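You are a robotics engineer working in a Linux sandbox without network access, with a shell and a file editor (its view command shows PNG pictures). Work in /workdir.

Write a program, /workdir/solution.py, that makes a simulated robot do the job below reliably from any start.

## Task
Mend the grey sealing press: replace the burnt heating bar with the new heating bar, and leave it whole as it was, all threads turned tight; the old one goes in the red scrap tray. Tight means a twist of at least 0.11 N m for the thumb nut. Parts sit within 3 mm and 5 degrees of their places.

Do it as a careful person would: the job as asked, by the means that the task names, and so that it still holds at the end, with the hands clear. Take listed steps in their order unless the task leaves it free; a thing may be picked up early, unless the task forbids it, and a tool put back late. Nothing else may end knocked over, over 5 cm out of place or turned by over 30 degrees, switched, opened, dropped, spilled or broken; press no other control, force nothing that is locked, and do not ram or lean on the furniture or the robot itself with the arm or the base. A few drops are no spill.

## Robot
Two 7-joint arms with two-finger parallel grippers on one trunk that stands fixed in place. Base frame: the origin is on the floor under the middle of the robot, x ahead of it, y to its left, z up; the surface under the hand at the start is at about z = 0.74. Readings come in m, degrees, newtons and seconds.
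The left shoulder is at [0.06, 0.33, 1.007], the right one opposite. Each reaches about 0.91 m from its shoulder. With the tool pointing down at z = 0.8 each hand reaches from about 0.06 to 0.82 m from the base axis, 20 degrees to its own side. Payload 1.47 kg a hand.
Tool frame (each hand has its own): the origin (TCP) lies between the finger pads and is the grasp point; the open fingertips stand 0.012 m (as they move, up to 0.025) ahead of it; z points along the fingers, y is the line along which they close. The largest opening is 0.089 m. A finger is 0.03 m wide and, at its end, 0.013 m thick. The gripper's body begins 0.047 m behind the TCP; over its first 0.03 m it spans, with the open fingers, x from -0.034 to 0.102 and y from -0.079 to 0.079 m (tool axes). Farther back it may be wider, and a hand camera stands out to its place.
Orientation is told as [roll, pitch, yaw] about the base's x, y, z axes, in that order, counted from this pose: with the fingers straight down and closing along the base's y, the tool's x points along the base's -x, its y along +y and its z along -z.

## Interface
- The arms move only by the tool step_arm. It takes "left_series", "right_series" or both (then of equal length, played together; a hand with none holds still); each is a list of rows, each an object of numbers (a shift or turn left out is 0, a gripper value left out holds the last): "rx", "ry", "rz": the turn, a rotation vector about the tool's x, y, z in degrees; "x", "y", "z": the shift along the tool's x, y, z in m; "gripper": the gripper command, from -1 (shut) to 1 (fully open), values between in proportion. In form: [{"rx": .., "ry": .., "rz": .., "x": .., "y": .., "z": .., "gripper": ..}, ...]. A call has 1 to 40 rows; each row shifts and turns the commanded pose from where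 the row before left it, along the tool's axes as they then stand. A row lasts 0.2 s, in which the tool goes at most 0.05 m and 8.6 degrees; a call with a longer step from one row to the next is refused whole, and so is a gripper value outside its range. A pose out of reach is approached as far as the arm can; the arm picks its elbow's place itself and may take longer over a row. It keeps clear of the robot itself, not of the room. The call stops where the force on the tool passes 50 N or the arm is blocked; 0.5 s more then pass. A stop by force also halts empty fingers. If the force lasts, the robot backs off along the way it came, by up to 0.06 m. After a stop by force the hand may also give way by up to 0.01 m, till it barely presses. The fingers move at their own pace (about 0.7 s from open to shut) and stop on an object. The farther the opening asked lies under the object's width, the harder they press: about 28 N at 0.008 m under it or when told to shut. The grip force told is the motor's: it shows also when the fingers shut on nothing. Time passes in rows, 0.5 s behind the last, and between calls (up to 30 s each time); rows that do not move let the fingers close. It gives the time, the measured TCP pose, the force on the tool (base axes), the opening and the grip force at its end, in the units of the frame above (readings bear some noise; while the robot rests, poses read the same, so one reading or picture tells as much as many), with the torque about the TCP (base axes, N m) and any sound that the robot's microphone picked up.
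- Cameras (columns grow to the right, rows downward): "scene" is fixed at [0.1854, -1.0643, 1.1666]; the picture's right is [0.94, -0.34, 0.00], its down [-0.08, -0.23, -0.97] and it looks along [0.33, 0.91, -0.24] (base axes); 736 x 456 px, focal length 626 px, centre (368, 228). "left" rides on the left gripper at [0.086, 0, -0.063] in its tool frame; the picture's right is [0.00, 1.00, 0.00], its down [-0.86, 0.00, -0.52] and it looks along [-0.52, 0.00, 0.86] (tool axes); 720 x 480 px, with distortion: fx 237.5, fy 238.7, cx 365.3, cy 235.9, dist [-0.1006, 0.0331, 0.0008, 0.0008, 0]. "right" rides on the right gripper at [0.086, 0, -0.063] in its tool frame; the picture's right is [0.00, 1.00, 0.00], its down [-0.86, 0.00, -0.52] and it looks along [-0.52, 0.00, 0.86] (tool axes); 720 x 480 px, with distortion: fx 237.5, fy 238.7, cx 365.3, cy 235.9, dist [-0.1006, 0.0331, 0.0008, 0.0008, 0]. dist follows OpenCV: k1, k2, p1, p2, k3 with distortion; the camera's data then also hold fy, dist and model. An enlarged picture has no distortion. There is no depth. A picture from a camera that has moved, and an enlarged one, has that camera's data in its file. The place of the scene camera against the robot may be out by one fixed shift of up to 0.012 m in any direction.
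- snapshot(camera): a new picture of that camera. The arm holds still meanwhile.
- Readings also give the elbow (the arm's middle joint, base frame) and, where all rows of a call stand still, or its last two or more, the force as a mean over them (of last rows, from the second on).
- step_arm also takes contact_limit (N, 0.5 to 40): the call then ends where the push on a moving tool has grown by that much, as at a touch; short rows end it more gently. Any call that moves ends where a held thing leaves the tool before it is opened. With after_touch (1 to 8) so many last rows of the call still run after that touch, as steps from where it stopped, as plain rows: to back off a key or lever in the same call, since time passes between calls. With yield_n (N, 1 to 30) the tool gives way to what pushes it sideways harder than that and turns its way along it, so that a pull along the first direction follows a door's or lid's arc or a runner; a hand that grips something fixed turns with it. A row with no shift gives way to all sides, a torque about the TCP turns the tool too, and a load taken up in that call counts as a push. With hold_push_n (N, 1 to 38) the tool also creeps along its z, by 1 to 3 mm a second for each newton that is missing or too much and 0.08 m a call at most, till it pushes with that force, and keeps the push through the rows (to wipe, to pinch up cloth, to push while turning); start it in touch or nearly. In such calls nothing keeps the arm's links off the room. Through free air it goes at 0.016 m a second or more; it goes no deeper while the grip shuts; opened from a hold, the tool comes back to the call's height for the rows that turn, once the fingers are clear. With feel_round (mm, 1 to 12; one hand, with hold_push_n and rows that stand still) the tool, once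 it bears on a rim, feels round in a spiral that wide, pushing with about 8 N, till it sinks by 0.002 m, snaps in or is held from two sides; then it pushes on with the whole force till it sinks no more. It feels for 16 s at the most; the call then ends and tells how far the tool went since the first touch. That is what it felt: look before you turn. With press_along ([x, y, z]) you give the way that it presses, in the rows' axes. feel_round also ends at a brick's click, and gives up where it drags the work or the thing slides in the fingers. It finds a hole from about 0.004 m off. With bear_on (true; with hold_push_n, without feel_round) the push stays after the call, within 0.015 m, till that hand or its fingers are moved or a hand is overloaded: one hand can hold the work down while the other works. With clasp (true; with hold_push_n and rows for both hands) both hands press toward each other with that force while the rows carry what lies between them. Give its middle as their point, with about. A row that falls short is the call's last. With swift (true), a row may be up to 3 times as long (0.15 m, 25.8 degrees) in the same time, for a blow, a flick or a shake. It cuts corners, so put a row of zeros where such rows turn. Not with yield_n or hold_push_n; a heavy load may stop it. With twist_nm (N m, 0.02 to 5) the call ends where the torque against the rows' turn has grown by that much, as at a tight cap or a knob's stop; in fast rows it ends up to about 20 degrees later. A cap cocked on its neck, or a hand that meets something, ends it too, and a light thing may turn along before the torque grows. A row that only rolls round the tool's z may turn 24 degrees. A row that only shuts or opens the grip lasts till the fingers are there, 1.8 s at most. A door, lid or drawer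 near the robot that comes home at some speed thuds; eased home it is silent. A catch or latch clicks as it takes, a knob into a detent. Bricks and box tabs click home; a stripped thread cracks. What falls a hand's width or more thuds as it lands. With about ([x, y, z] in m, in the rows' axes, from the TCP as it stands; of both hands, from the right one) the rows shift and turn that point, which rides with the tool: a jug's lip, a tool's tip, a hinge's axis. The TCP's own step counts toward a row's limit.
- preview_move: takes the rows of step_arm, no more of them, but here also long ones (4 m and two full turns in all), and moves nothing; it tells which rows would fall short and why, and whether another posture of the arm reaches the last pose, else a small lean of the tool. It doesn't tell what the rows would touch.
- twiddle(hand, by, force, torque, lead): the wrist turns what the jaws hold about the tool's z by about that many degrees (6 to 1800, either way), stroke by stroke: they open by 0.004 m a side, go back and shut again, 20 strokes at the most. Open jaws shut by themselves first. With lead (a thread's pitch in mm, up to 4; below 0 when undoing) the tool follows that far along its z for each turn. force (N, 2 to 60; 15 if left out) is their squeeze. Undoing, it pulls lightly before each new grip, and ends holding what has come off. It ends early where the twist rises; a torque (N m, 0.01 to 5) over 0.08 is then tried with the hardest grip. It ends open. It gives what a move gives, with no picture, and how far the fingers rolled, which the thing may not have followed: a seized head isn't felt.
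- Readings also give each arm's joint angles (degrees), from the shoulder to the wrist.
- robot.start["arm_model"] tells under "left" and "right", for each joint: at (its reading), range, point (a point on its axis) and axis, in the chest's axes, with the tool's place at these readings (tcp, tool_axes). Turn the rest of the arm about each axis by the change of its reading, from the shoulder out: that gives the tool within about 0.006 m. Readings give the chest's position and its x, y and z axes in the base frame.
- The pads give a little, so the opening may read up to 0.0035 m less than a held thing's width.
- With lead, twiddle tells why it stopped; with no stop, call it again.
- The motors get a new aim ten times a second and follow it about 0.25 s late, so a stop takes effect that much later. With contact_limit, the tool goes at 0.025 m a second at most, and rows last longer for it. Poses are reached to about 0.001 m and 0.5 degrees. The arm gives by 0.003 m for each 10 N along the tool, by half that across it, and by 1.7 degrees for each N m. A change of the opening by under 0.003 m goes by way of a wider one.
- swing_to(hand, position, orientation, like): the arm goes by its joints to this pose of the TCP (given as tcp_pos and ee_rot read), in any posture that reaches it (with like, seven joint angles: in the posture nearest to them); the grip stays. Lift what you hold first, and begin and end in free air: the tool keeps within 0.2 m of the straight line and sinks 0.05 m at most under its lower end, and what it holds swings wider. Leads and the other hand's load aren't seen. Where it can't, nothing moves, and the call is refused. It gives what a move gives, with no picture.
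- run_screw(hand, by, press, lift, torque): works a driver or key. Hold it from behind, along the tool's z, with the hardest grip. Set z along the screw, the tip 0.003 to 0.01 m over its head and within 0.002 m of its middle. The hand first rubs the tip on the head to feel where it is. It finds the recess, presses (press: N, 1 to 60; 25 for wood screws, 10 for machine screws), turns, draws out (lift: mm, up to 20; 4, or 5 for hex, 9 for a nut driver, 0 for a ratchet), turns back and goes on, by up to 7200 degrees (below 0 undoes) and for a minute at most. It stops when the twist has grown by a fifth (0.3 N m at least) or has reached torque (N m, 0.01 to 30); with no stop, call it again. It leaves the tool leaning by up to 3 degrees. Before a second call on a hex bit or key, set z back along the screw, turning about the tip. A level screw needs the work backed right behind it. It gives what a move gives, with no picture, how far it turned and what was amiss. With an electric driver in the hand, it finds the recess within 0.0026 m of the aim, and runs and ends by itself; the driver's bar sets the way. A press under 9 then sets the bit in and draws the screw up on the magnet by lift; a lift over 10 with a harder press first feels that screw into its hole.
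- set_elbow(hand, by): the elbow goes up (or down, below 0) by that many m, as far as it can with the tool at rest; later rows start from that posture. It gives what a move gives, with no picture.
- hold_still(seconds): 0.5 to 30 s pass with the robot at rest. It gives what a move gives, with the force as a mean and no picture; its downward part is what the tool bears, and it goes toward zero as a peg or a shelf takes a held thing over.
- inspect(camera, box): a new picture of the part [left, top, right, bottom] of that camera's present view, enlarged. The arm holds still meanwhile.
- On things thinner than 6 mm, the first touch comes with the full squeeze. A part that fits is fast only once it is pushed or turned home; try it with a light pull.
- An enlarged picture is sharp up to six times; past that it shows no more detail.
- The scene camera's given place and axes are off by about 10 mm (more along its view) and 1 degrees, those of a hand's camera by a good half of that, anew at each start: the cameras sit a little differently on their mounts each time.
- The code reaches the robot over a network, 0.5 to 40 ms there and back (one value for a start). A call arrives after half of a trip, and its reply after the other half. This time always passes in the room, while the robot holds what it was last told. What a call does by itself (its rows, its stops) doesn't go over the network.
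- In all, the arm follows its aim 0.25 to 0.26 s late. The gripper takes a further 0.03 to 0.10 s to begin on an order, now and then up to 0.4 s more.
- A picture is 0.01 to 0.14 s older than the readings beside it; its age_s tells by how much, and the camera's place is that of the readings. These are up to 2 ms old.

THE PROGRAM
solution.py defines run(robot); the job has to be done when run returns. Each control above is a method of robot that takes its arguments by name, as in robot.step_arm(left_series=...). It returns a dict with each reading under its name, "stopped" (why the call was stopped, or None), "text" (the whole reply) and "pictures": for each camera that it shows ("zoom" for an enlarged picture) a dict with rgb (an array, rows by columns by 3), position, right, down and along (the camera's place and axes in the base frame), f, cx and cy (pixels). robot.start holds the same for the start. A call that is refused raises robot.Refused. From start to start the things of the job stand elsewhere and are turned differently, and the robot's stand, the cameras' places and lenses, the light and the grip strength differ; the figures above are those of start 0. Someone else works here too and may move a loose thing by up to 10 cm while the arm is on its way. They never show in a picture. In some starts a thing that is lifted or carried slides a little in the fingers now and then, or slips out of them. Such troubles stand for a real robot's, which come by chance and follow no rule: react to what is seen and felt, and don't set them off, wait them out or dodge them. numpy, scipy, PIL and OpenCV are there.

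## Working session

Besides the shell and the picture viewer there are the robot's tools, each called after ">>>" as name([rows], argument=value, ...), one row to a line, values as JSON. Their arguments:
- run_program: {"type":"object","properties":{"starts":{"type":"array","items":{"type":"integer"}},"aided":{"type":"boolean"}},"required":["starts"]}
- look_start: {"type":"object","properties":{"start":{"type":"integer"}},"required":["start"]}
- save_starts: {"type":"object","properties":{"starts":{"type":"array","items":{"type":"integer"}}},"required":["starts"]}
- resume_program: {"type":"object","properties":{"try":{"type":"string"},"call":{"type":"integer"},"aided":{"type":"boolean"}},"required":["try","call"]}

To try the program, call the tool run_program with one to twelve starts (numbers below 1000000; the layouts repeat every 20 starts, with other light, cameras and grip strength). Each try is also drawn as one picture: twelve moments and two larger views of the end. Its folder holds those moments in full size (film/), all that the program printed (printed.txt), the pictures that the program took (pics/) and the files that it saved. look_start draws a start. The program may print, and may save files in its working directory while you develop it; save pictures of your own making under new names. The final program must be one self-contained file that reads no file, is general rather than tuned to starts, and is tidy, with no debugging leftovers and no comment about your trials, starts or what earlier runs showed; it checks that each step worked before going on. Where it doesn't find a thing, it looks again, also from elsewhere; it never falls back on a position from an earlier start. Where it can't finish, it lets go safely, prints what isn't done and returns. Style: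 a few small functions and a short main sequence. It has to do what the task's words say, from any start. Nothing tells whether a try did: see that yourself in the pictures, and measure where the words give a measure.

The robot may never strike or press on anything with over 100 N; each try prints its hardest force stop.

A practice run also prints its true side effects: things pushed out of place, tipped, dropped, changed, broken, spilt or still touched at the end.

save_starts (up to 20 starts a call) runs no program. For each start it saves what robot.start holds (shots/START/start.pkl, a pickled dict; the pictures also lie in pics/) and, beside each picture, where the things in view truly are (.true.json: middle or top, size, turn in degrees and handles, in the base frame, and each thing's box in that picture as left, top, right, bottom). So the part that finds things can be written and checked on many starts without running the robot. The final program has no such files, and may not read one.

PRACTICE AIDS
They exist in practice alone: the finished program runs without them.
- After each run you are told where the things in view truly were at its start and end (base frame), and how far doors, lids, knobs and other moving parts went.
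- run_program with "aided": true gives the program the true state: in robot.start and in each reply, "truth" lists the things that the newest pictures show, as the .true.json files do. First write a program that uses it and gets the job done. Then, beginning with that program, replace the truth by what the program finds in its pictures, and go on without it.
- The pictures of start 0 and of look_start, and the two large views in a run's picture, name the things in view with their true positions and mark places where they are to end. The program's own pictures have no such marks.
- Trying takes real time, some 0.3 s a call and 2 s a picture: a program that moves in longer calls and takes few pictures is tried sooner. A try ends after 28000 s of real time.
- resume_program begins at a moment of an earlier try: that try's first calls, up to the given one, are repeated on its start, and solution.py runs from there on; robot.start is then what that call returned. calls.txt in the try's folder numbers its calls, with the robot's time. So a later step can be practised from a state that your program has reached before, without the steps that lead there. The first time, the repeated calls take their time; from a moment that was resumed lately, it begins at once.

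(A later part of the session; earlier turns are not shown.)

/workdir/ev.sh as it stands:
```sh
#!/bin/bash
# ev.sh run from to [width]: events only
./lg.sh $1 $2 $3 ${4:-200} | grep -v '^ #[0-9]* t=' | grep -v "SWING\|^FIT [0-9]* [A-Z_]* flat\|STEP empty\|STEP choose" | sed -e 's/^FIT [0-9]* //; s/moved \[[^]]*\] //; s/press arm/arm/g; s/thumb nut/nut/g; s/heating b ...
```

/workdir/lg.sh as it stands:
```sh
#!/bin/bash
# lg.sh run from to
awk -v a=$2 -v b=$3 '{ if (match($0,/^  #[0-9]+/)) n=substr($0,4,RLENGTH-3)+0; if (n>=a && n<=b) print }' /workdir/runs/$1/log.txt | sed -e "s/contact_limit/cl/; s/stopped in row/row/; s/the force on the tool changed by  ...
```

>>> run_program(starts=[220,221,223,226,227,228,229], aided=true)

```text
start 220: the program ran to its end; ended at 1530 s after 1035 calls; force stops 0; side effects: none; picture: runs/030_start220/film.png
truly, at the start (base frame, m): grey press body middle [0.619, 0.068, 0.789], turned -82.0 degrees; new heating bar middle [0.484, 0.02, 0.756], turned -79.0 degrees; cloth cover middle [0.626, 0.049, 0.798], turned -82.0 degrees; press arm middle [0.624, 0.064, 0.827], turned -82.0 degrees; thumb nut middle [0.609, 0.164, 0.803], turned -82.0 degrees; thumb nut middle [0.643, -0.066, 0.803], turned -82.0 degrees; scrap tray top [0.567, -0.23, 0.744], turned 178.0 degrees; yellow sample cone middle [0.437, 0.315, 0.806], turned -90.0 degrees; blue sample cone middle [0.513, 0.315, 0.806], turned -90.0 degrees; red sample cone middle [0.589, 0.315, 0.806], turned -90.0 degrees; cone carrier middle [0.551, 0.315, 0.782], turned -90.0 degrees; card rest middle [0.484, 0.02, 0.746], turned -79.0 degrees; green sample cone middle [0.665, 0.315, 0.806], turned -90.0 degrees; toothpick pot middle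 [0.426, 0.47, 0.769], turned -90.0 degrees; red scrap tray middle [0.567, -0.23, 0.751], turned 178.0 degrees
truly, at the end (base frame, m): grey press body middle [0.618, 0.067, 0.789], turned -82.0 degrees; new heating bar middle [0.625, 0.049, 0.796], turned 98.0 degrees; cloth cover middle [0.624, 0.048, 0.798], turned -81.0 degrees; press arm middle [0.623, 0.064, 0.827], turned -82.0 degrees; thumb nut middle [0.608, 0.163, 0.803], turned -70.0 degrees; thumb nut middle [0.641, -0.067, 0.803], turned -46.0 degrees; burnt heating bar middle [0.567, -0.229, 0.748], turned -2.0 degrees; scrap tray top [0.567, -0.23, 0.744], turned 178.0 degrees; yellow sample cone middle [0.437, 0.315, 0.806], turned -90.0 degrees; toothpick pot middle [0.426, 0.47, 0.769], turned -90.0 degrees; blue sample cone middle [0.513, 0.315, 0.806], turned -90.0 degrees; green t-shirt middle [0.406, -0.585, 0.762]; red sample cone middle [0.589, 0.315, 0.806], turned -90.0 degrees; cone carrier middle [0.551, 0.315, 0.782], turned -90.0 degrees; stand plinth middle [0.587, 0.53, 0.752], turned -90.0 degrees; green sample cone middle [0.665, 0.315, 0.806], turned -90.0 degrees
[#34] INJECTED DROP after row 39
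[#35] the press arm slipped out of the right hand; trying again
[#398] INJECTED DROP after row 8
[#399] the new heating bar slipped out of the left hand; trying again
[#915] INJECTED DROP after row 14
[#916] the press arm slipped out of the right hand; trying again
[#1032] The press is mended, and the burnt bar is in the scrap tray.

start 221: the program ran to its end; ended at 2184 s after 1403 calls; force stops 0; side effects: none; picture: runs/030_start221/film.png
truly, at the start (base frame, m): grey press body middle [0.537, 0.102, 0.789], turned -77.0 degrees; new heating bar middle [0.385, 0.078, 0.756], turned -96.0 degrees; cloth cover middle [0.546, 0.083, 0.798], turned -77.0 degrees; press arm middle [0.542, 0.098, 0.827], turned -77.0 degrees; thumb nut middle [0.52, 0.196, 0.803], turned -77.0 degrees; thumb nut middle [0.572, -0.03, 0.803], turned -77.0 degrees; scrap tray top [0.496, -0.171, 0.744], turned 162.0 degrees; yellow sample cone middle [0.387, 0.365, 0.806], turned -90.0 degrees; blue sample cone middle [0.463, 0.365, 0.806], turned -90.0 degrees; red sample cone middle [0.539, 0.365, 0.806], turned -90.0 degrees; red scrap tray middle [0.496, -0.171, 0.751], turned 162.0 degrees; cone carrier middle [0.501, 0.365, 0.782], turned -90.0 degrees; green sample cone middle [0.615, 0.365, 0.806], turned -90.0 degrees; card rest middle [0.385, 0.078, 0.746], turned -96.0 degrees; toothpick pot middle [0.376, 0.52, 0.769], turned -90.0 degrees
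truly, at the end (base frame, m): grey press body middle [0.536, 0.101, 0.789], turned -76.0 degrees; new heating bar middle [0.544, 0.082, 0.796], turned -77.0 degrees; cloth cover middle [0.545, 0.082, 0.798], turned -76.0 degrees; press arm middle [0.54, 0.096, 0.827], turned -76.0 degrees; thumb nut middle [0.517, 0.195, 0.803], turned -161.0 degrees; thumb nut middle [0.571, -0.031, 0.803], turned -90.0 degrees; burnt heating bar middle [0.495, -0.184, 0.748], turned -21.0 degrees; scrap tray top [0.494, -0.183, 0.744], turned 159.0 degrees; yellow sample cone middle [0.387, 0.365, 0.806], turned -90.0 degrees; blue sample cone middle [0.463, 0.365, 0.806], turned -90.0 degrees; toothpick pot middle [0.376, 0.52, 0.769], turned -90.0 degrees; red sample cone middle [0.539, 0.365, 0.806], turned -90.0 degrees; green t-shirt middle [0.356, -0.535, 0.762]; cone carrier middle [0.501, 0.365, 0.782], turned -90.0 degrees; green sample cone middle [0.615, 0.365, 0.806], turned -90.0 degrees; stand plinth middle [0.537, 0.58, 0.752], turned -90.0 degrees
[#34] INJECTED DROP after row 7
[#35] the press arm slipped out of the right hand; trying again
[#743] INJECTED DROP after row 9
[#744] the new heating bar slipped out of the left hand; trying again
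[#1400] The press is mended, and the burnt bar is in the scrap tray.

start 223: the program ran to its end; ended at 1745 s after 1225 calls; force stops 0; side effects: none; picture: runs/030_start223/film.png
truly, at the start (base frame, m): grey press body middle [0.615, -0.041, 0.789], turned -88.0 degrees; new heating bar middle [0.474, 0.069, 0.756], turned -62.0 degrees; cloth cover middle [0.619, -0.061, 0.798], turned -88.0 degrees; press arm middle [0.619, -0.046, 0.827], turned -88.0 degrees; thumb nut middle [0.616, 0.055, 0.803], turned -88.0 degrees; thumb nut middle [0.623, -0.177, 0.803], turned -88.0 degrees; scrap tray top [0.442, -0.162, 0.744], turned -59.0 degrees; red scrap tray middle [0.442, -0.162, 0.751], turned -59.0 degrees; blue sample cone middle [0.463, 0.315, 0.806], turned -90.0 degrees; card rest middle [0.474, 0.069, 0.746], turned -62.0 degrees; yellow sample cone middle [0.387, 0.315, 0.806], turned -90.0 degrees; red sample cone middle [0.539, 0.315, 0.806], turned -90.0 degrees; green sample cone middle [0.615, 0.315, 0.806], turned -90.0 degrees; cone carrier middle [0.501, 0.315, 0.782], turned -90.0 degrees; leaflet middle [0.785, -0.02, 0.873], turned -88.0 degrees; green t-shirt middle [0.356, -0.585, 0.762]
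truly, at the end (base frame, m): grey press body middle [0.615, -0.041, 0.789], turned -88.0 degrees; new heating bar middle [0.62, -0.061, 0.796], turned -89.0 degrees; cloth cover middle [0.62, -0.06, 0.798], turned -88.0 degrees; press arm middle [0.62, -0.045, 0.827], turned -88.0 degrees; thumb nut middle [0.617, 0.055, 0.803], turned -54.0 degrees; thumb nut middle [0.623, -0.177, 0.803], turned -95.0 degrees; burnt heating bar middle [0.437, -0.165, 0.748], turned -62.0 degrees; scrap tray top [0.436, -0.165, 0.744], turned -62.0 degrees; yellow sample cone middle [0.387, 0.315, 0.806], turned -90.0 degrees; blue sample cone middle [0.463, 0.315, 0.806], turned -90.0 degrees; toothpick pot middle [0.376, 0.47, 0.769], turned -90.0 degrees; red sample cone middle [0.539, 0.315, 0.806], turned -90.0 degrees; green t-shirt middle [0.356, -0.585, 0.762]; cone carrier middle [0.501, 0.315, 0.782], turned -90.0 degrees; stand plinth middle [0.537, 0.53, 0.752], turned -90.0 degrees; green sample cone middle [0.615, 0.315, 0.806], turned -90.0 degrees
[#37] INJECTED DROP after row 32
[#38] the press arm slipped out of the right hand; trying again
[#313] INJECTED DROP after row 7
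[#314] the cloth cover slipped out of the right hand; trying again
[#449] INJECTED DROP after row 10
[#450] the new heating bar slipped out of the right hand; trying again
[#577] INJECTED DROP after row 9
[#578] the cloth cover slipped out of the right hand; trying again
[#980] INJECTED DROP after row 21
[#981] the press arm slipped out of the right hand; trying again
[#1029] the fingers missed the press arm; trying again
[#1221] The press is mended, and the burnt bar is in the scrap tray.

start 226: the program ran to its end; ended at 583 s after 360 calls; force stops 0; side effects: none; picture: runs/030_start226/film.png
truly, at the start (base frame, m): grey press body middle [0.608, 0.064, 0.789], turned -93.0 degrees; new heating bar middle [0.493, 0.186, 0.756], turned -89.0 degrees; cloth cover middle [0.611, 0.044, 0.798], turned -93.0 degrees; press arm middle [0.612, 0.059, 0.827], turned -93.0 degrees; thumb nut middle [0.616, 0.16, 0.803], turned -93.0 degrees; thumb nut middle [0.606, -0.072, 0.803], turned -93.0 degrees; scrap tray top [0.486, -0.091, 0.744], turned -88.0 degrees; red scrap tray middle [0.486, -0.091, 0.751], turned -88.0 degrees; yellow sample cone middle [0.487, 0.415, 0.806], turned -90.0 degrees; card rest middle [0.493, 0.186, 0.746], turned -89.0 degrees; blue sample cone middle [0.563, 0.415, 0.806], turned -90.0 degrees; red sample cone middle [0.639, 0.415, 0.806], turned -90.0 degrees; cone carrier middle [0.601, 0.415, 0.782], turned -90.0 degrees; green sample cone middle [0.715, 0.415, 0.806], turned -90.0 degrees; green t-shirt middle [0.456, -0.485, 0.762]; toothpick pot middle [0.476, 0.57, 0.769], turned -90.0 degrees
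truly, at the end (base frame, m): grey press body middle [0.608, 0.064, 0.789], turned -93.0 degrees; new heating bar middle [0.493, 0.186, 0.756], turned -89.0 degrees; cloth cover middle [0.611, 0.044, 0.798], turned -93.0 degrees; press arm middle [0.715, 0.035, 0.762], turned -95.0 degrees; thumb nut middle [0.616, 0.16, 0.803], turned -93.0 degrees; thumb nut middle [0.606, -0.072, 0.803], turned -93.0 degrees; scrap tray top [0.486, -0.091, 0.744], turned -88.0 degrees; yellow sample cone middle [0.487, 0.415, 0.806], turned -90.0 degrees; blue sample cone middle [0.563, 0.415, 0.806], turned -90.0 degrees; green t-shirt middle [0.456, -0.485, 0.762]; toothpick pot middle [0.476, 0.57, 0.769], turned -90.0 degrees; red sample cone middle [0.639, 0.415, 0.806], turned -90.0 degrees; cone carrier middle [0.601, 0.415, 0.782], turned -90.0 degrees; green sample cone middle [0.715, 0.415, 0.806], turned -90.0 degrees; card rest middle [0.493, 0.186, 0.746], turned -89.0 degrees; red checked tea towel middle [0.693, -0.467, 0.759]
[#38] INJECTED DROP after row 14
[#39] the press arm slipped out of the right hand; trying again
[#262] the press arm is not in its place; trying again
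[#295] the fingers met something on their way down; trying again
[#321] the left hand fell short: out of reach; trying again
[#330] the left hand fell short: out of reach; trying again
[#339] the left hand fell short: out of reach; trying again
[#348] the left hand fell short: out of reach; trying again
[#357] The press is not mended: the left hand fell short: out of reach.

start 227: the program ran to its end; ended at 2044 s after 1365 calls; force stops 0; side effects: none; picture: runs/030_start227/film.png
truly, at the start (base frame, m): grey press body middle [0.557, 0.016, 0.789], turned -91.0 degrees; new heating bar middle [0.408, 0.205, 0.756], turned -121.0 degrees; cloth cover middle [0.56, -0.004, 0.798], turned -91.0 degrees; press arm middle [0.561, 0.011, 0.827], turned -91.0 degrees; thumb nut middle [0.563, 0.112, 0.803], turned -91.0 degrees; thumb nut middle [0.557, -0.12, 0.803], turned -91.0 degrees; scrap tray top [0.416, -0.105, 0.744], turned -102.0 degrees; red scrap tray middle [0.416, -0.105, 0.751], turned -102.0 degrees; yellow sample cone middle [0.387, 0.365, 0.806], turned -90.0 degrees; card rest middle [0.408, 0.205, 0.746], turned -121.0 degrees; blue sample cone middle [0.463, 0.365, 0.806], turned -90.0 degrees; red sample cone middle [0.539, 0.365, 0.806], turned -90.0 degrees; leaflet middle [0.753, 0.017, 0.873], turned -87.0 degrees; cone carrier middle [0.501, 0.365, 0.782], turned -90.0 degrees; green sample cone middle [0.615, 0.365, 0.806], turned -90.0 degrees
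truly, at the end (base frame, m): grey press body middle [0.557, 0.017, 0.789], turned -91.0 degrees; new heating bar middle [0.56, -0.004, 0.796], turned -91.0 degrees; cloth cover middle [0.56, -0.004, 0.798], turned -91.0 degrees; press arm middle [0.561, 0.012, 0.827], turned -91.0 degrees; thumb nut middle [0.562, 0.113, 0.803], turned 5.0 degrees; thumb nut middle [0.558, -0.119, 0.803], turned -70.0 degrees; burnt heating bar middle [0.415, -0.105, 0.748], turned -102.0 degrees; scrap tray top [0.415, -0.106, 0.744], turned -103.0 degrees; yellow sample cone middle [0.387, 0.365, 0.806], turned -90.0 degrees; blue sample cone middle [0.463, 0.365, 0.806], turned -90.0 degrees; toothpick pot middle [0.376, 0.52, 0.769], turned -90.0 degrees; red sample cone middle [0.539, 0.365, 0.806], turned -90.0 degrees; green t-shirt middle [0.356, -0.535, 0.762]; cone carrier middle [0.501, 0.365, 0.782], turned -90.0 degrees; green sample cone middle [0.615, 0.365, 0.806], turned -90.0 degrees; stand plinth middle [0.537, 0.58, 0.752], turned -90.0 degrees
[#38] INJECTED DROP after row 16
[#39] the press arm slipped out of the right hand; trying again
[#384] the thumb nut slipped out of the left hand; trying again
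[#616] INJECTED DROP after row 11
[#617] the new heating bar slipped out of the left hand; trying again
[#726] INJECTED DROP after row 16
[#727] the cloth cover slipped out of the right hand; trying again
[#788] the cloth cover does not go down into its place; trying again
[#1238] INJECTED DROP after row 2
[#1239] the press arm slipped out of the right hand; trying again
[#1362] The press is mended, and the burnt bar is in the scrap tray.

start 228: the program ran to its end; ended at 1612 s after 1141 calls; force stops 0; side effects: none; picture: runs/030_start228/film.png
truly, at the start (base frame, m): grey press body middle [0.594, 0.074, 0.789], turned -75.0 degrees; new heating bar middle [0.433, 0.285, 0.756], turned -112.0 degrees; cloth cover middle [0.603, 0.056, 0.798], turned -75.0 degrees; press arm middle [0.599, 0.07, 0.827], turned -75.0 degrees; thumb nut middle [0.573, 0.168, 0.803], turned -75.0 degrees; thumb nut middle [0.633, -0.056, 0.803], turned -75.0 degrees; scrap tray top [0.432, 0.001, 0.744], turned -98.0 degrees; red scrap tray middle [0.432, 0.001, 0.751], turned -98.0 degrees; card rest middle [0.433, 0.285, 0.746], turned -112.0 degrees; yellow sample cone middle [0.437, 0.465, 0.806], turned -90.0 degrees; blue sample cone middle [0.513, 0.465, 0.806], turned -90.0 degrees
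truly, at the end (base frame, m): grey press body middle [0.594, 0.074, 0.789], turned -75.0 degrees; new heating bar middle [0.603, 0.056, 0.796], turned -75.0 degrees; cloth cover middle [0.444, 0.155, 0.746], turned -111.0 degrees; press arm middle [0.584, -0.259, 0.762], turned -5.0 degrees; thumb nut middle [0.529, -0.09, 0.748], turned -22.0 degrees; thumb nut middle [0.619, -0.147, 0.748], turned -64.0 degrees; scrap tray top [0.46, -0.014, 0.744], turned -111.0 degrees; yellow sample cone middle [0.437, 0.465, 0.806], turned -90.0 degrees; blue sample cone middle [0.513, 0.465, 0.806], turned -90.0 degrees; green t-shirt middle [0.406, -0.435, 0.762]; red sample cone middle [0.589, 0.465, 0.806], turned -90.0 degrees; cone carrier middle [0.551, 0.465, 0.782], turned -90.0 degrees; toothpick pot middle [0.426, 0.62, 0.769], turned -90.0 degrees; card rest middle [0.415, 0.284, 0.746], turned -112.0 degrees; green sample cone middle [0.665, 0.465, 0.806], turned -90.0 degrees; red checked tea towel middle [0.643, -0.417, 0.759]
[#34] INJECTED DROP after row 21
[#35] the press arm slipped out of the right hand; trying again
[#183] the fingers met something on their way down; trying again
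[#454] INJECTED DROP after row 13
[#455] the cloth cover slipped out of the left hand; trying again
[#582] INJECTED DROP after row 6
[#583] the new heating bar slipped out of the left hand; trying again
[#779] the cloth cover does not go down into its place; trying again
[#828] the cloth cover does not go down into its place; trying again
[#878] the cloth cover does not go down into its place; trying again
[#930] the cloth cover does not go down into its place; trying again
[#978] the cloth cover does not go down into its place; trying again
[#1031] the cloth cover does not go down into its place; trying again
[#1082] the cloth cover does not go down into its place; trying again
[#1131] The press is not mended: the cloth cover does not go down into its place.

start 229: the program ran to its end; ended at 1067 s after 694 calls; force stops 0; side effects: none; picture: runs/030_start229/film.png
truly, at the start (base frame, m): grey press body middle [0.625, 0.0, 0.789], turned -72.0 degrees; new heating bar middle [0.46, 0.223, 0.756], turned -79.0 degrees; cloth cover middle [0.635, -0.018, 0.798], turned -72.0 degrees; press arm middle [0.631, -0.004, 0.827], turned -72.0 degrees; thumb nut middle [0.599, 0.092, 0.803], turned -72.0 degrees; thumb nut middle [0.672, -0.128, 0.803], turned -72.0 degrees; scrap tray top [0.464, -0.042, 0.744], turned -91.0 degrees; yellow sample cone middle [0.437, 0.415, 0.806], turned -90.0 degrees; blue sample cone middle [0.513, 0.415, 0.806], turned -90.0 degrees; red sample cone middle [0.589, 0.415, 0.806], turned -90.0 degrees; card rest middle [0.46, 0.223, 0.746], turned -79.0 degrees; cone carrier middle [0.551, 0.415, 0.782], turned -90.0 degrees; green sample cone middle [0.665, 0.415, 0.806], turned -90.0 degrees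; red scrap tray middle [0.464, -0.042, 0.751], turned -91.0 degrees; green t-shirt middle [0.406, -0.485, 0.762]; toothpick pot middle [0.426, 0.57, 0.769], turned -90.0 degrees
truly, at the end (base frame, m): grey press body middle [0.626, 0.0, 0.789], turned -72.0 degrees; new heating bar middle [0.46, 0.223, 0.756], turned -79.0 degrees; cloth cover middle [0.604, -0.028, 0.798], turned -72.0 degrees; press arm middle [0.583, -0.31, 0.762], turned -5.0 degrees; thumb nut middle [0.398, 0.146, 0.748], turned -23.0 degrees; thumb nut middle [0.619, -0.199, 0.748], turned -102.0 degrees; burnt heating bar middle [0.636, -0.018, 0.796], turned -72.0 degrees; scrap tray top [0.466, -0.043, 0.744], turned -92.0 degrees; yellow sample cone middle [0.437, 0.415, 0.806], turned -90.0 degrees; blue sample cone middle [0.513, 0.415, 0.806], turned -90.0 degrees; green t-shirt middle [0.406, -0.485, 0.762]; toothpick pot middle [0.426, 0.57, 0.769], turned -90.0 degrees; red sample cone middle [0.589, 0.415, 0.806], turned -90.0 degrees; cone carrier middle [0.551, 0.415, 0.782], turned -90.0 degrees; green sample cone middle [0.665, 0.415, 0.806], turned -90.0 degrees; card rest middle [0.46, 0.223, 0.746], turned -79.0 degrees
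[#37] INJECTED DROP after row 13
[#38] the press arm slipped out of the right hand; trying again
[#143] the fingers met something on their way down; trying again
[#168] the fingers met something on their way down; trying again
[#483] INJECTED DROP after row 1
[#484] the cloth cover slipped out of the right hand; trying again
[#541] the fingers met something on their way down; trying again
[#573] the fingers met something on their way down; trying again
[#605] the fingers met something on their way down; trying again
[#622] the fingers met something on their way down; trying again
[#654] the fingers met something on their way down; trying again
[#672] the fingers met something on their way down; trying again
[#689] The press is not mended: the fingers met something on their way down.
```

```bash
cd /workdir; ./ev.sh 030_start226 38 360 200 | grep -v "^HOME" | head -70
```

```text
PRINT the arm slipped out of the right hand; trying again
STEP move #43 t=62.4 ['arm [499.9 -12.5 799.1] [-0.1 -0.2 101.1]']
ARM loose [489.1 -13.1 799.] [-0.2 -0.2 106.4] agree [0.2, 0.01] [([0.611, 0.044, 0.798], -93.0, 0), ([0.457, 0.002, 0.776], -72.0, 85)]
ARM loose [515. -9.7 807.9] [-0.2 1.7 91.] agree [0.28, 0.01] [([0.611, 0.044, 0.798], -93.0, 0), ([0.457, 0.002, 0.776], -72.0, 85)]
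SEARCH arm [16, 17] 0.50 None [456 -16 740] 105 | 0.27 None [522 4 804] 59
ARM loose [448.8 -15.8 743.2] [-0.1 -1. 107.] agree [0.46, 0.57] [([0.611, 0.044, 0.798], -93.0, 0), ([0.457, 0.002, 0.776], -72.0, 85)]
ARM loose [455.3 -1.3 721.9] [-0.2 -4. 108.] agree [0.43, 0.34] [([0.611, 0.044, 0.798], -93.0, 0), ([0.457, 0.002, 0.776], -72.0, 85)]
SEARCH arm [16, 17] 0.40 None [444 4 740] 108 | 0.27 None [522 4 804] 59
ARM loose [440. 7.5 743.7] [-0.1 0.2 107.3] agree [0.42, 0.02] [([0.611, 0.044, 0.798], -93.0, 0), ([0.457, 0.002, 0.776], -72.0, 85)]
ARM loose [448. 20.3 722.8] [-0.3 -3.7 108.] agree [0.36, 0.0] [([0.611, 0.044, 0.798], -93.0, 0), ([0.457, 0.002, 0.776], -72.0, 85)]
SEARCH arm [16, 17] 0.98 -90 [462 -6 752] 108 | 0.94 -90 [466 -18 740] 108 | 0.73 90 [452 -22 752] 105
STEP peer #72 t=126.9 ['left', 'arm [499.9 -12.5 799.1] [-0.1 -0.2 101.1]', '[462. -6. 752.] [108.]']
PEER [464.1 -12. 756.1] [0. -3.8 107.4] -90 [([0.457, 0.002, 0.776], -72.0, 85)]
ARM loose [458.4 -10.5 749.9] [0.2 -5.1 108.1] agree [0.3, 0.55] [([0.611, 0.044, 0.798], -93.0, 0), ([0.457, 0.002, 0.776], -72.0, 85)]
ARM loose [447.6 -14. 749.9] [-0.4 -5.1 113.] agree [0.28, 0.7] [([0.611, 0.044, 0.798], -93.0, 0), ([0.457, 0.002, 0.776], -72.0, 85)]
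STEP pick #89 t=167.5 ['right', 'arm lie -90 [464.1 -12. 756.1] [0. -3.8 107.4]', '[464.8 -14.1 790.] [0. 3.8 -72.6]']
STEP lay_aside #97 t=185.9 ['right', 'arm lie -90 [464.1 -12. 756.1] [0. -3.8 107.4]']
PARK [538. -312. 740.] [175.]
STEP put #97 t=185.9 ['right', '[538. -312. 740.] [175.]']
STEP peer #103 t=201.4 ['right', 'arm lie -90 [538. -312. 740.] [175.]', '[538. -312. 740.] [175.]']
PEER [538.7 -314.4 745.7] [0. 0.5 173.9] -90 [([0.521, -0.315, 0.763], -5.0, 90)]
ARM loose [535.8 -319.2 735.5] [0.2 -1.2 174.5] agree [0.26, 0.56] [([0.611, 0.044, 0.798], -93.0, 0), ([0.521, -0.315, 0.763], -5.0, 90)]
ARM loose [535.6 -322.2 735.] [0.3 -0.9 174.6] agree [0.25, 0.7] [([0.611, 0.044, 0.798], -93.0, 0), ([0.521, -0.315, 0.763], -5.0, 90)]
STEP pick #120 t=221.0 ['right', 'arm lie -90 [538.7 -314.4 745.7] [0. 0.5 173.9]', '[538.4 -314.3 779.7] [-0. -0.5 -6.1]']
STEP lay_aside #127 t=238.3 ['right', 'arm lie -90 [538.7 -314.4 745.7] [0. 0.5 173.9]']
STEP hand_over #127 t=238.3 ['right']
PARK [702. 114. 740.] [85.]
STEP put #140 t=270.3 ['left', '[702. 114. 740.] [85.]']
ARM loose [700.7 118.7 739.6] [0.4 -0. 84.8] agree [0.77, 1.0] [([0.611, 0.044, 0.798], -93.0, 0), ([0.702, 0.133, 0.762], -95.0, 0)]
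STEP pick #152 t=302.6 ['left', 'arm [700.9 118.5 740.] [84.7]', '[700.9 118.5 780.] [84.7]']
STEP lay_aside #159 t=316.7 ['left', 'arm [700.9 118.5 740.] [84.7]']
PARK [702. 116. 740.] [85.]
STEP put #159 t=316.7 ['left', '[702. 116. 740.] [85.]']
ARM loose [702.2 116.1 739.7] [0.4 -0.2 85.2] agree [0.77, 1.0] [([0.611, 0.044, 0.798], -93.0, 0), ([0.704, 0.131, 0.762], -95.0, 0)]
STEP pick #171 t=332.5 ['left', 'arm [702.4 115.9 740.] [85.1]', '[702.4 115.9 780.] [85.1]']
STEP lay_aside #180 t=346.2 ['left', 'arm [702.4 115.9 740.] [85.1]']
PARK [702. 116. 740.] [85.]
STEP put #180 t=346.2 ['left', '[702. 116. 740.] [85.]']
ARM loose [702.5 115.9 739.4] [0. 0.2 85.1] agree [0.8, 1.0] [([0.611, 0.044, 0.798], -93.0, 0), ([0.704, 0.13, 0.762], -95.0, 0)]
STEP pick #192 t=362.4 ['left', 'arm [702.5 116. 740.] [85.1]', '[702.5 116. 780.] [85.1]']
STEP lay_aside #199 t=374.9 ['left', 'arm [702.5 116. 740.] [85.1]']
PARK [702. 116. 740.] [85.]
STEP put #199 t=374.9 ['left', '[702. 116. 740.] [85.]']
ARM loose [702.5 116. 738.9] [-0.3 0.7 85.] agree [0.84, 1.0] [([0.611, 0.044, 0.798], -93.0, 0), ([0.704, 0.131, 0.762], -95.0, 0)]
STEP pick #211 t=390.6 ['left', 'arm [702.5 116. 738.9] [-0.3 0.7 85.]', '[702.4 116.5 778.9] [-0.3 0.7 85.]']
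STEP lay_aside #218 t=403.0 ['left', 'arm [702.5 116. 738.9] [-0.3 0.7 85.]']
PARK [702. 116. 740.] [85.]
STEP put #218 t=403.0 ['left', '[702. 116. 740.] [85.]']
ARM loose [702.2 116. 739.6] [0.2 0. 84.6] agree [0.77, 1.0] [([0.611, 0.044, 0.798], -93.0, 0), ([0.704, 0.13, 0.762], -95.0, 0)]
STEP pick #230 t=420.8 ['left', 'arm [702.3 115.9 740.] [84.6]', '[702.3 115.9 780.] [84.6]']
STEP lay_aside #237 t=433.6 ['left', 'arm [702.3 115.9 740.] [84.6]']
PARK [702. 116. 740.] [85.]
STEP put #237 t=433.6 ['left', '[702. 116. 740.] [85.]']
ARM loose [702.8 115.5 739.6] [0.5 -0.1 85.1] agree [0.79, 1.0] [([0.611, 0.044, 0.798], -93.0, 0), ([0.705, 0.13, 0.762], -95.0, 0)]
STEP pick #249 t=448.9 ['left', 'arm [703.2 115.4 740.] [85.1]', '[703.2 115.4 780.] [85.1]']
STEP lay_aside #256 t=461.0 ['left', 'arm [703.2 115.4 740.] [85.1]']
PARK [702. 116. 740.] [85.]
STEP put #256 t=461.0 ['left', '[702. 116. 740.] [85.]']
PRINT the arm is not in its place; trying again
STEP move #264 t=474.4 ['arm [702. 116. 740.] [85.]']
ARM loose [701.6 115.9 739.4] [-0.1 0.2 85.1] agree [0.77, 1.0] [([0.611, 0.044, 0.798], -93.0, 0), ([0.703, 0.13, 0.762], -95.0, 0)]
STEP pick #270 t=478.4 ['left', 'arm [701.5 116. 740.] [85.1]', '[701.5 116. 780.] [85.1]']
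STEP lay_aside #278 t=491.2 ['left', 'arm [701.5 116. 740.] [85.1]']
PARK [702. 116. 740.] [85.]
STEP put #278 t=491.2 ['left', '[702. 116. 740.] [85.]']
ARM loose [702.1 116.7 740.1] [0.6 -0.3 84.8] agree [0.77, 1.0] [([0.611, 0.044, 0.798], -93.0, 0), ([0.704, 0.131, 0.762], -95.0, 0)]
STEP pick #290 t=506.8 ['left', 'arm [702.5 116.5 740.] [84.7]', '[702.5 116.5 780.] [84.7]']
PRINT the fingers met something on their way down; trying again
STEP move #299 t=520.1 ['arm [702.5 116.5 740.] [84.7]']
ARM loose [680.3 118.6 738.5] [-0.2 -2.7 86.1] agree [0.5, 0.0] [([0.611, 0.044, 0.798], -93.0, 0), ([0.715, 0.035, 0.762], -95.0, 0)]
```

```bash
cd /workdir; ./ev.sh 030_start228 430 830 200 | grep -v "^HOME" | head -80; ./lg.sh 030_start228 768 781 220
```

```text
NUT loose [529.1 -90.2 740.] [0.5 0.1 140.] agree [0.91] [([0.529, -0.09, 0.748], -22.0, 0), ([0.619, -0.147, 0.748], -64.0, 0)]
STEP move #437 t=734.7 ['cover [603.5 56.3 792.] [105.1]']
COVER loose [603.3 55.8 792.] [-0.4 -0.1 105.1] agree [1.0, 1.0] [([0.603, 0.056, 0.798], -75.0, 0)]
STEP pick #446 t=745.2 ['left', 'cover [603.3 55.7 792.] [105.1]', '[603.3 55.7 819.5] [105.1]']
STEP put #453 t=755.9 ['left', '[444. 156. 740.] [70.]']
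PRINT INJECTED DROP after row 13
PRINT the cover slipped out of the left hand; trying again
STEP move #459 t=765.1 ['cover [459.8 127.1 791.4] [79.9]']
COVER loose [463.7 126.4 796.9] [-0. 1. 69.7] agree [0.33, 0.09] [([0.449, 0.119, 0.746], -110.0, 0)]
COVER loose [456.7 129.8 793.6] [0. 0.5 74.9] agree [0.13, 0.07] [([0.449, 0.119, 0.746], -110.0, 0)]
SEARCH cover [73, 74] 0.91 None [450 116 740] 69 | 0.62 None [456 148 792] 69
COVER loose [449.5 118.7 740.] [-0.2 0.1 69.5] agree [1.0, 1.0] [([0.449, 0.119, 0.746], -110.0, 0)]
STEP pick #482 t=787.7 ['left', 'cover [449.5 118.7 740.] [69.5]', '[463.5 156.2 767.5] [69.5]']
STEP put #489 t=800.5 ['left', '[444. 156. 740.] [70.]']
COVER loose [444.6 156.1 739.8] [-0.5 -0.1 69.8] agree [1.0, 1.0] [([0.444, 0.156, 0.746], -110.0, 0)]
STEP move #503 t=816.4 ['burnt bar [603.5 56.3 792.] [105.1]']
OLD_BAR loose [603.6 55.4 791.9] [-0.1 0.1 105.1] agree [1.0, 1.0] [([0.603, 0.056, 0.796], -75.0, 0)]
TRAY loose [460.3 -14.6 740.1] [0. -0.1 69.4] agree [1.0, 1.0] [([0.46, -0.014, 0.751], -111.0, 0)]
OLD_BAR loose [603.6 55.3 792.] [-0.1 0.1 105.1] agree [1.0, 1.0] [([0.603, 0.056, 0.796], -75.0, 0)]
STEP pick #527 t=833.3 ['left', 'burnt bar [603.6 55.3 792.] [105.1]', '[603.6 55.3 819.] [105.1]']
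STEP put #534 t=845.6 ['left', '[460.3 -14.5 744.] [69.4]']
OLD_BAR loose [461.2 -14.1 743.4] [-0.4 0.2 69.3] agree [1.0, 1.0] [([0.461, -0.014, 0.748], -111.0, 0)]
STEP move #549 t=868.6 ['new bar [434. 286. 752.] [69.]']
NEW_BAR loose [433.3 285.1 752.2] [0.2 0.1 67.5] agree [0.95, 1.0] [([0.433, 0.285, 0.756], -112.0, 0)]
NEW_BAR loose [433.4 285.1 751.6] [0.1 -0. 67.6] agree [1.0, 1.0] [([0.433, 0.285, 0.756], -112.0, 0)]
STEP pick #574 t=889.8 ['left', 'new bar [433.2 285. 752.] [67.6]', '[433.2 285. 779.] [67.6]']
STEP put #581 t=902.2 ['left', '[603.5 55.2 792.] [105.1]']
PRINT INJECTED DROP after row 6
PRINT the new bar slipped out of the left hand; trying again
STEP move #587 t=909.5 ['new bar [449.1 231.6 813.7] [-0.3 -0.1 76.1]']
NEW_BAR loose [451.1 234.2 804.8] [-0.1 -1.9 72.5] agree [0.22, 0.0] [([0.458, 0.247, 0.747], -110.0, 90)]
NEW_BAR loose [456.5 234.2 796.2] [-0.3 0.7 75.5] agree [0.06, 0.27] [([0.458, 0.247, 0.747], -110.0, 90)]
SEARCH new bar [115, 116] 0.38 None [478 306 740] 78 | 0.37 None [478 308 752] 78 | 0.06 None [472 186 792] 108
NEW_BAR loose [478.7 305.8 741.] [0. 0.3 78.9] agree [0.2, 0.42] [([0.458, 0.247, 0.747], -110.0, 90)]
NEW_BAR loose [478.3 304.3 742.] [0. -0.2 78.8] agree [0.2, 0.47] [([0.458, 0.247, 0.747], -110.0, 90)]
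SEARCH new bar [115, 116] 0.33 None [506 312 740] 69 | 0.31 None [454 244 752] 78 | 0.06 None [472 186 792] 108
NEW_BAR loose [506.6 308.5 741.8] [70.6] agree [0.22, 0.44] [([0.458, 0.247, 0.747], -110.0, 90)]
NEW_BAR loose [513.5 316.3 737.5] [0.1 2.6 68.1] agree [0.41, 0.36] [([0.458, 0.247, 0.747], -110.0, 90)]
SEARCH new bar [115, 116] 0.90 90 [462 250 740] 69 | 0.87 90 [452 224 752] 69 | 0.85 90 [450 220 770] 69
STEP peer #618 t=938.1 ['left', 'new bar [449.1 231.6 813.7] [-0.3 -0.1 76.1]', '[462. 250. 740.] [69.]']
PEER [459.1 249.3 742.8] [0. -0.4 -109.5] 90 [([0.458, 0.247, 0.747], -110.0, 90)]
NEW_BAR loose [458.4 247.8 741.4] [0. -0.6 -109.6] agree [0.08, 0.11] [([0.458, 0.247, 0.747], -110.0, 90)]
NEW_BAR loose [460.5 249.9 742.9] [-0. 0.2 -102.8] agree [0.19, 0.2] [([0.458, 0.247, 0.747], -110.0, 90)]
STEP rake #635 t=952.0 ['new bar lie 90 [459.1 249.3 742.8] [0. -0.4 -109.5]']
STEP peer #643 t=975.4 ['left', 'new bar lie 90 [403.8 187.7 742.8] [0. -0.4 -109.5]', '[403.8 187.7 742.8] [0. -0.4 -109.5]']
PEER [404.2 185.3 741.8] [0. 0.3 68.4] 90 [([0.403, 0.183, 0.747], -112.0, 90)]
NEW_BAR loose [403.8 183.8 741.5] [-0. 0.4 68.4] agree [0.11, 0.11] [([0.403, 0.183, 0.747], -112.0, 90)]
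NEW_BAR loose [397.9 181.7 739.5] [0. 0.7 71.8] agree [0.08, 0.2] [([0.403, 0.183, 0.747], -112.0, 90)]
STEP pick #662 t=992.9 ['left', 'new bar lie 90 [404.2 185.3 741.8] [0. 0.3 68.4]', '[404.3 185.5 768.8] [0. 0.3 68.4]']
STEP lay_aside #669 t=1005.7 ['left', 'new bar lie 90 [404.2 185.3 741.8] [0. 0.3 68.4]']
STEP hand_over #669 t=1005.7 ['left']
PARK [504. -142. 740.] [20.]
STEP put #683 t=1037.8 ['right', '[504. -142. 740.] [20.]']
NEW_BAR loose [502.3 -141.6 739.4] [0. -0.2 20.2] agree [0.98, 0.98] [([0.502, -0.142, 0.744], -160.0, 0)]
NEW_BAR loose [502. -141.5 740.1] [0.3 0.1 20.1] agree [1.0, 1.0] [([0.502, -0.142, 0.744], -160.0, 0)]
STEP pick #714 t=1078.4 ['left', 'new bar [502.1 -141.5 740.] [20.1]', '[502.1 -141.5 767.] [20.1]']
STEP put #721 t=1091.2 ['left', '[603.7 55.3 792.] [105.1]']
NEW_BAR hand [603.7 55.9 811.] [0.1 -0.1 104.8] agree [1.0, 1.0] [([0.604, 0.056, 0.816], -75.0, 0)]
NEW_BAR loose [603.7 55.4 791.9] [0.1 0. 104.9] agree [0.97, 1.0] [([0.604, 0.056, 0.796], -75.0, 0)]
STEP move #739 t=1112.6 ['cover [444.5 156.1 740.] [69.8]']
COVER loose [445. 155.8 739.9] [-0.4 -0.1 69.9] agree [1.0, 1.0] [([0.445, 0.156, 0.746], -110.0, 0)]
COVER loose [445.1 155.8 739.4] [-0.5 -0.3 69.9] agree [1.0, 1.0] [([0.445, 0.156, 0.746], -110.0, 0)]
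STEP pick #763 t=1131.1 ['left', 'cover [444.8 155.7 740.] [69.8]', '[444.8 155.7 767.5] [69.8]']
STEP put #770 t=1144.1 ['left', '[603.7 55.3 792.] [105.1]']
COVER hand [602. 56.4 816.7] [-0.1 -0.1 105.] agree [0.55, 0.98] [([0.603, 0.055, 0.817], -75.0, 0)]
PRINT the cover does not go down into its place; trying again
PARK [444. 156. 740.] [70.]
STEP put #781 t=1160.5 ['left', '[444. 156. 740.] [70.]']
STEP move #788 t=1174.5 ['cover [444. 156. 740.] [70.]']
COVER loose [445.1 154.2 739.2] [-0.4 -0.4 70.2] agree [1.0, 1.0] [([0.445, 0.154, 0.746], -110.0, 0)]
COVER loose [444.9 154.1 739.7] [-0.3 -0. 70.2] agree [1.0, 1.0] [([0.445, 0.154, 0.746], -110.0, 0)]
STEP pick #812 t=1192.4 ['left', 'cover [444.7 154. 740.] [70.2]', '[444.7 154. 767.5] [70.2]']
STEP put #819 t=1205.2 ['left', '[603.7 55.3 792.] [105.1]']
COVER hand [602.2 55.9 815.8] [-0.1 -0.6 105.3] agree [0.59, 0.94] [([0.603, 0.055, 0.818], -75.0, 0)]
PRINT the cover does not go down into its place; trying again
PARK [444. 156. 740.] [70.]
STEP put #830 t=1221.3 ['left', '[444. 156. 740.] [70.]']
 #768 t=1141.0 l 7 {'cl': 6} p=[0.4441 0.1562 0.767] r=[-0.1 0.1 69.7] F=[0.3 0.1 -0.2] Tz=0.02 w=0.039 q=[10.2 13.4 13.5] 
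 #769 t=1142.1 l 1 g p=[0.4441 0.1563 0.767] r=[-0.1 0.1 69.7] F=[0.1 -0.3 0.7] Tz=0.01 w=0.0247 q=[10.2 13.4 13.4] 
 #770 t=1144.1 l 7 {'cl': 14} p=[0.4447 0.1556 0.7873] r=[-0.1 0.1 69.7] F=[0.8 -0.4 -0.5] Tz=-0.03 w=0.0247 q=[9.7 10.2 14.3] 
STEP put #770 t=1144.1 ['left', '[603.7 55.3 792.] [-0. -0. 105.1]']
 #771 t=1147.9 l 16 p=[0.6026 0.0563 0.861] r=[-0.1 0.1 105.] F=[-0.1 0.2 -0.5] Tz=-0.02 w=0.0247 q=[18. 32.8 11.] 
 #772 t=1149.3 l 3 {'cl': 6} p=[0.6027 0.056 0.8382] r=[0. 0. 105.] F=[-0.6 -0.1 -0.3] Tz=-0.01 w=0.0247 q=[18.1 34.6 10.7] 
FIT 110 COVER hand [602. 56.4 816.7] [-0.1 -0.1 105.] moved [1.2 1.1 4.7] agree [0.55, 0.98] [([0.603, 0.055, 0.817], -75.0, 0)]
 #776 t=1151.4 l 1 p=[0.6041 0.0556 0.8338] r=[-0.1 0.1 105.] F=[0. 1.3 -1.3] Tz=0.01 w=0.0247 q=[18.2 35.1 10.7] 
 #777 t=1152.2 l 1 p=[0.6054 0.0549 0.8345] r=[-0.1 0.1 105.] F=[0.9 0.4 -1.1] Tz=-0.01 w=0.0247 q=[18.2 35.3 10.7] 
 #778 t=1153.5 l 16 {'cl': 4} p=[0.6056 0.0544 0.8326] r=[-0.1 0.1 105.] F=[-0.6 0.1 0.6] Tz=0.01 w=0.0247 q=[18.2 35.6 10.7] STOP row 4 (left hand): force
 #779 t=1157.8 l 3 {'hold_push_n': 4, 'feel_round': 4} p=[0.6042 0.0558 0.8205] r=[0.2 0.3 105.] F=[-0.3 0. 0.5] Tz=0.01 w=0.0247 q=[17.9 36.3 10.8] STOP row 3 (left hand): it sank and bears again, or is held from two si
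PRINT the cloth cover does not go down into its place; trying again
 #780 t=1158.5 r 1 g p=[0.3589 -0.4495 1.0596] r=[-0.1 0. -60.3] F=[-0.4 0. -0.4] Tz=-0.04 w=0.0889 q=[-34.4 -31.2 9.6] 
 #781 t=1160.5 l 7 {'cl': 14} p=[0.6044 0.0562 0.8409] r=[0.2 0.4 105.] F=[-0.1 0.9 -0.7] Tz=-0.01 w=0.0247 q=[17.7 34.7 11.1] 
STEP choose_parking #781 t=1160.5 ['cloth cover [444.8 155.7 740.] [-0. 0. 69.8]', '[602.8 56.3 818.2] [0. 0. 105.]']
PARK [444. 156. 740.] [0. 0. 70.]
STEP put #781 t=1160.5 ['left', '[444. 156. 740.] [0. 0. 70.]']
```

```bash
cd /workdir; ./ev.sh 030_start229 483 690 200 | head -70; ./lg.sh 030_start229 533 543 220
```

```text
PRINT the cover slipped out of the right hand; trying again
STEP move #488 t=854.3 ['cover [634.6 -18.3 833.8] [108.3]']
COVER loose [632.3 -25.6 820.5] [-0.3 0.9 108.2] agree [0.37, 0.18] [([0.604, -0.028, 0.798], -72.0, 180)]
COVER loose [643.1 -23.1 807.7] [-0.4 -1.1 107.9] agree [0.26, 0.1] [([0.604, -0.028, 0.798], -72.0, 180)]
SEARCH cover [75, 76] 0.69 None [604 -28 792] 108 | 0.29 None [768 -456 740] 89
COVER loose [607.5 -31.8 785.4] [0. 0.7 108.4] agree [0.57, 0.96] [([0.604, -0.028, 0.798], -72.0, 180)]
COVER loose [607.4 -31.8 785.4] [0.1 0.7 108.4] agree [0.59, 0.96] [([0.604, -0.028, 0.798], -72.0, 180)]
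SEARCH cover [75, 76] 0.55 None [596 -4 792] 108 | 0.29 None [768 -456 740] 89
COVER loose [601.3 -13.8 787.7] [0.4 2.5 108.5] agree [0.7, 0.49] [([0.604, -0.028, 0.798], -72.0, 180)]
COVER loose [599.2 -15.2 791.9] [0.6 5.2 106.9] agree [0.29, 0.49] [([0.604, -0.028, 0.798], -72.0, 180)]
SEARCH cover [75, 76] 0.87 180 [608 -30 792] 108 | 0.82 180 [600 -28 804] 108 | 0.72 90 [466 172 770] 99
STEP peer #519 t=881.2 ['right', 'cover [634.6 -18.3 833.8] [108.3]', '[608. -30. 792.] [108.]']
HOME COVER/180 0.95 [605.4 -28.5 790.8] [0. -0.3 108.] [85, 86, 87]
HOME COVER/180 0.95 [605.4 -28.5 790.7] [0. 0.3 -72.] [85, 86, 87]
HOME COVER/90 0.34 [620. -28.6 778.1] [-0. -0.2 108.3] [85, 86, 87]
HOME COVER/90 0.32 [590.7 -33.1 778.3] [-0. 0.5 -72.] [85, 86, 87]
PEER [605.4 -28.5 790.8] [0. -0.3 108.] 180 [([0.604, -0.028, 0.798], -72.0, 180)]
COVER loose [607.2 -31.8 785.1] [0.1 0.8 108.3] agree [0.6, 0.96] [([0.604, -0.028, 0.798], -72.0, 180)]
STEP pick #536 t=895.6 ['right', 'cover [607.2 -31.8 785.1] [0.1 0.8 108.3]', '[607.1 -31.4 812.6] [-0.1 -0.8 -71.7]']
PRINT the fingers met something on their way down; trying again
STEP move #545 t=909.1 ['cover [607.2 -31.8 785.1] [0.1 0.8 108.3]']
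COVER loose [607.3 -31.8 784.9] [0.2 0.9 108.3] agree [0.58, 0.96] [([0.604, -0.028, 0.798], -72.0, 180)]
COVER loose [607.3 -31.8 784.9] [0.2 0.9 108.3] agree [0.58, 0.96] [([0.604, -0.028, 0.798], -72.0, 180)]
SEARCH cover [96, 97] 0.71 None [604 -28 792] 108 | 0.33 None [498 -16 740] 89
COVER loose [607.1 -32. 785.3] [0.1 0.7 108.3] agree [0.64, 0.96] [([0.604, -0.028, 0.798], -72.0, 180)]
STEP pick #568 t=931.1 ['right', 'cover [607.1 -32. 785.3] [0.1 0.7 108.3]', '[613.3 -50.6 813.] [-0.1 -0.7 -71.7]']
PRINT the fingers met something on their way down; trying again
STEP move #577 t=943.3 ['cover [607.1 -32. 785.3] [0.1 0.7 108.3]']
COVER loose [607. -31.8 785.1] [0.4 0.9 108.3] agree [0.59, 0.96] [([0.604, -0.028, 0.798], -72.0, 180)]
COVER loose [607. -31.8 785.1] [0.4 0.9 108.3] agree [0.59, 0.96] [([0.604, -0.028, 0.798], -72.0, 180)]
SEARCH cover [106, 107] 0.70 None [604 -28 792] 108 | 0.33 None [498 -18 740] 89
COVER loose [607.1 -32. 785.4] [0.3 0.7 108.3] agree [0.64, 0.96] [([0.604, -0.028, 0.798], -72.0, 180)]
STEP pick #600 t=964.9 ['right', 'cover [607.1 -32. 785.4] [0.3 0.7 108.3]', '[600.8 -12.6 812.7] [-0.3 -0.7 -71.7]']
PRINT the fingers met something on their way down; trying again
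STEP move #609 t=976.9 ['cover [607.1 -32. 785.4] [0.3 0.7 108.3]']
COVER loose [607. -31.7 785.] [0.2 0.8 108.3] agree [0.63, 0.96] [([0.604, -0.028, 0.798], -72.0, 180)]
STEP pick #617 t=981.0 ['right', 'cover [607. -31.7 785.] [0.2 0.8 108.3]', '[619.5 -69.3 813.1] [-0.2 -0.8 -71.7]']
PRINT the fingers met something on their way down; trying again
STEP move #626 t=993.2 ['cover [607. -31.7 785.] [0.2 0.8 108.3]']
COVER loose [607.1 -31.6 785.1] [0.3 0.9 108.3] agree [0.57, 0.96] [([0.604, -0.028, 0.798], -72.0, 180)]
COVER loose [607.1 -31.6 785.1] [0.3 0.9 108.3] agree [0.57, 0.96] [([0.604, -0.028, 0.798], -72.0, 180)]
SEARCH cover [120, 121] 0.72 None [604 -28 792] 108 | 0.35 None [498 -16 740] 89
COVER loose [607. -32. 785.5] [0.6 0.6 108.3] agree [0.64, 0.96] [([0.604, -0.028, 0.798], -72.0, 180)]
STEP pick #649 t=1016.8 ['right', 'cover [607. -32. 785.5] [0.6 0.6 108.3]', '[594.6 6.3 812.6] [-0.6 -0.6 -71.7]']
PRINT the fingers met something on their way down; trying again
STEP move #658 t=1028.9 ['cover [607. -32. 785.5] [0.6 0.6 108.3]']
COVER loose [607. -31.7 785.6] [0.5 0.7 108.3] agree [0.63, 0.96] [([0.604, -0.028, 0.798], -72.0, 180)]
STEP pick #666 t=1033.2 ['right', 'cover [607. -31.7 785.6] [0.5 0.7 108.3]', '[607.1 -31.3 813.1] [-0.5 -0.7 -71.7]']
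PRINT the fingers met something on their way down; trying again
STEP move #676 t=1047.5 ['cover [607. -31.7 785.6] [0.5 0.7 108.3]']
COVER loose [607.1 -31.7 785.5] [0.4 0.6 108.3] agree [0.62, 0.96] [([0.604, -0.028, 0.798], -72.0, 180)]
STEP pick #684 t=1051.7 ['right', 'cover [607.1 -31.7 785.5] [0.4 0.6 108.3]', '[613.5 -50.4 813.2] [-0.4 -0.6 -71.7]']
PRINT The press is not mended: the fingers met something on their way down.
 #533 t=894.5 r 2 p=[0.5971 -0.0011 0.9005] r=[-0.1 0.1 -71.9] F=[0.7 -0.5 -0.5] Tz=0.05 w=0.0889 q=[10.1 38.3 30.3] 
FIT 80 COVER loose [607.2 -31.8 785.1] [0.1 0.8 108.3] moved [-3.7 -0.7 -5.6] agree [0.6, 0.96] [([0.604, -0.028, 0.798], -72.0, 180)]
STEP pick #536 t=895.6 ['right', 'cloth cover [607.2 -31.8 785.1] [0.1 0.8 108.3]', '[607.1 -31.4 812.6] [-0.1 -0.8 -71.7]']
 #537 t=897.3 r 1 p=[0.6071 -0.0304 0.8992] r=[0.2 -0.6 -72.] F=[-0.1 -0.1 0.5] Tz=0.0 w=0.0889 q=[7.4 36.8 29.7] 
 #538 t=899.2 r 1 g p=[0.608 -0.0306 0.8995] r=[0.1 -0.6 -71.9] F=[1.2 -0.1 0.2] Tz=0.01 w=0.0389 q=[7.4 36.9 29.7] 
 #539 t=902.2 r 7 {'cl': 10} p=[0.6066 -0.0323 0.8372] r=[0.1 -0.6 -72.] F=[0.5 -0.2 0.1] Tz=0.03 w=0.0389 q=[7.7 40.5 28.1] 
 #540 t=903.0 r 1 p=[0.6066 -0.0322 0.8376] r=[0.1 -0.6 -71.9] F=[0. -0.4 -0.7] Tz=0.0 w=0.0389 q=[7.6 40.5 28.1] 
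 #541 t=904.9 r 7 {'cl': 6} p=[0.6078 -0.0318 0.8252] r=[0.3 -0.5 -71.9] F=[-0.3 0.2 1.4] Tz=0.02 w=0.0389 q=[7.8 41.6 27.6] STOP row 7 (right hand): force
PRINT the fingers met something on their way down; trying again
 #542 t=905.6 l 1 g p=[0.3593 0.451 1.06] r=[0.2 -0.1 60.] F=[0.3 0. 0.1] Tz=0.02 w=0.0881 q=[-18.8 -30.5 -2.4] 
 #543 t=906.6 r 1 g p=[0.6068 -0.0324 0.8249] r=[0. -1. -72.] F=[0.9 -0.2 1.] Tz=0.0 w=0.0511 q=[8.1 41.6 27.5] 
```

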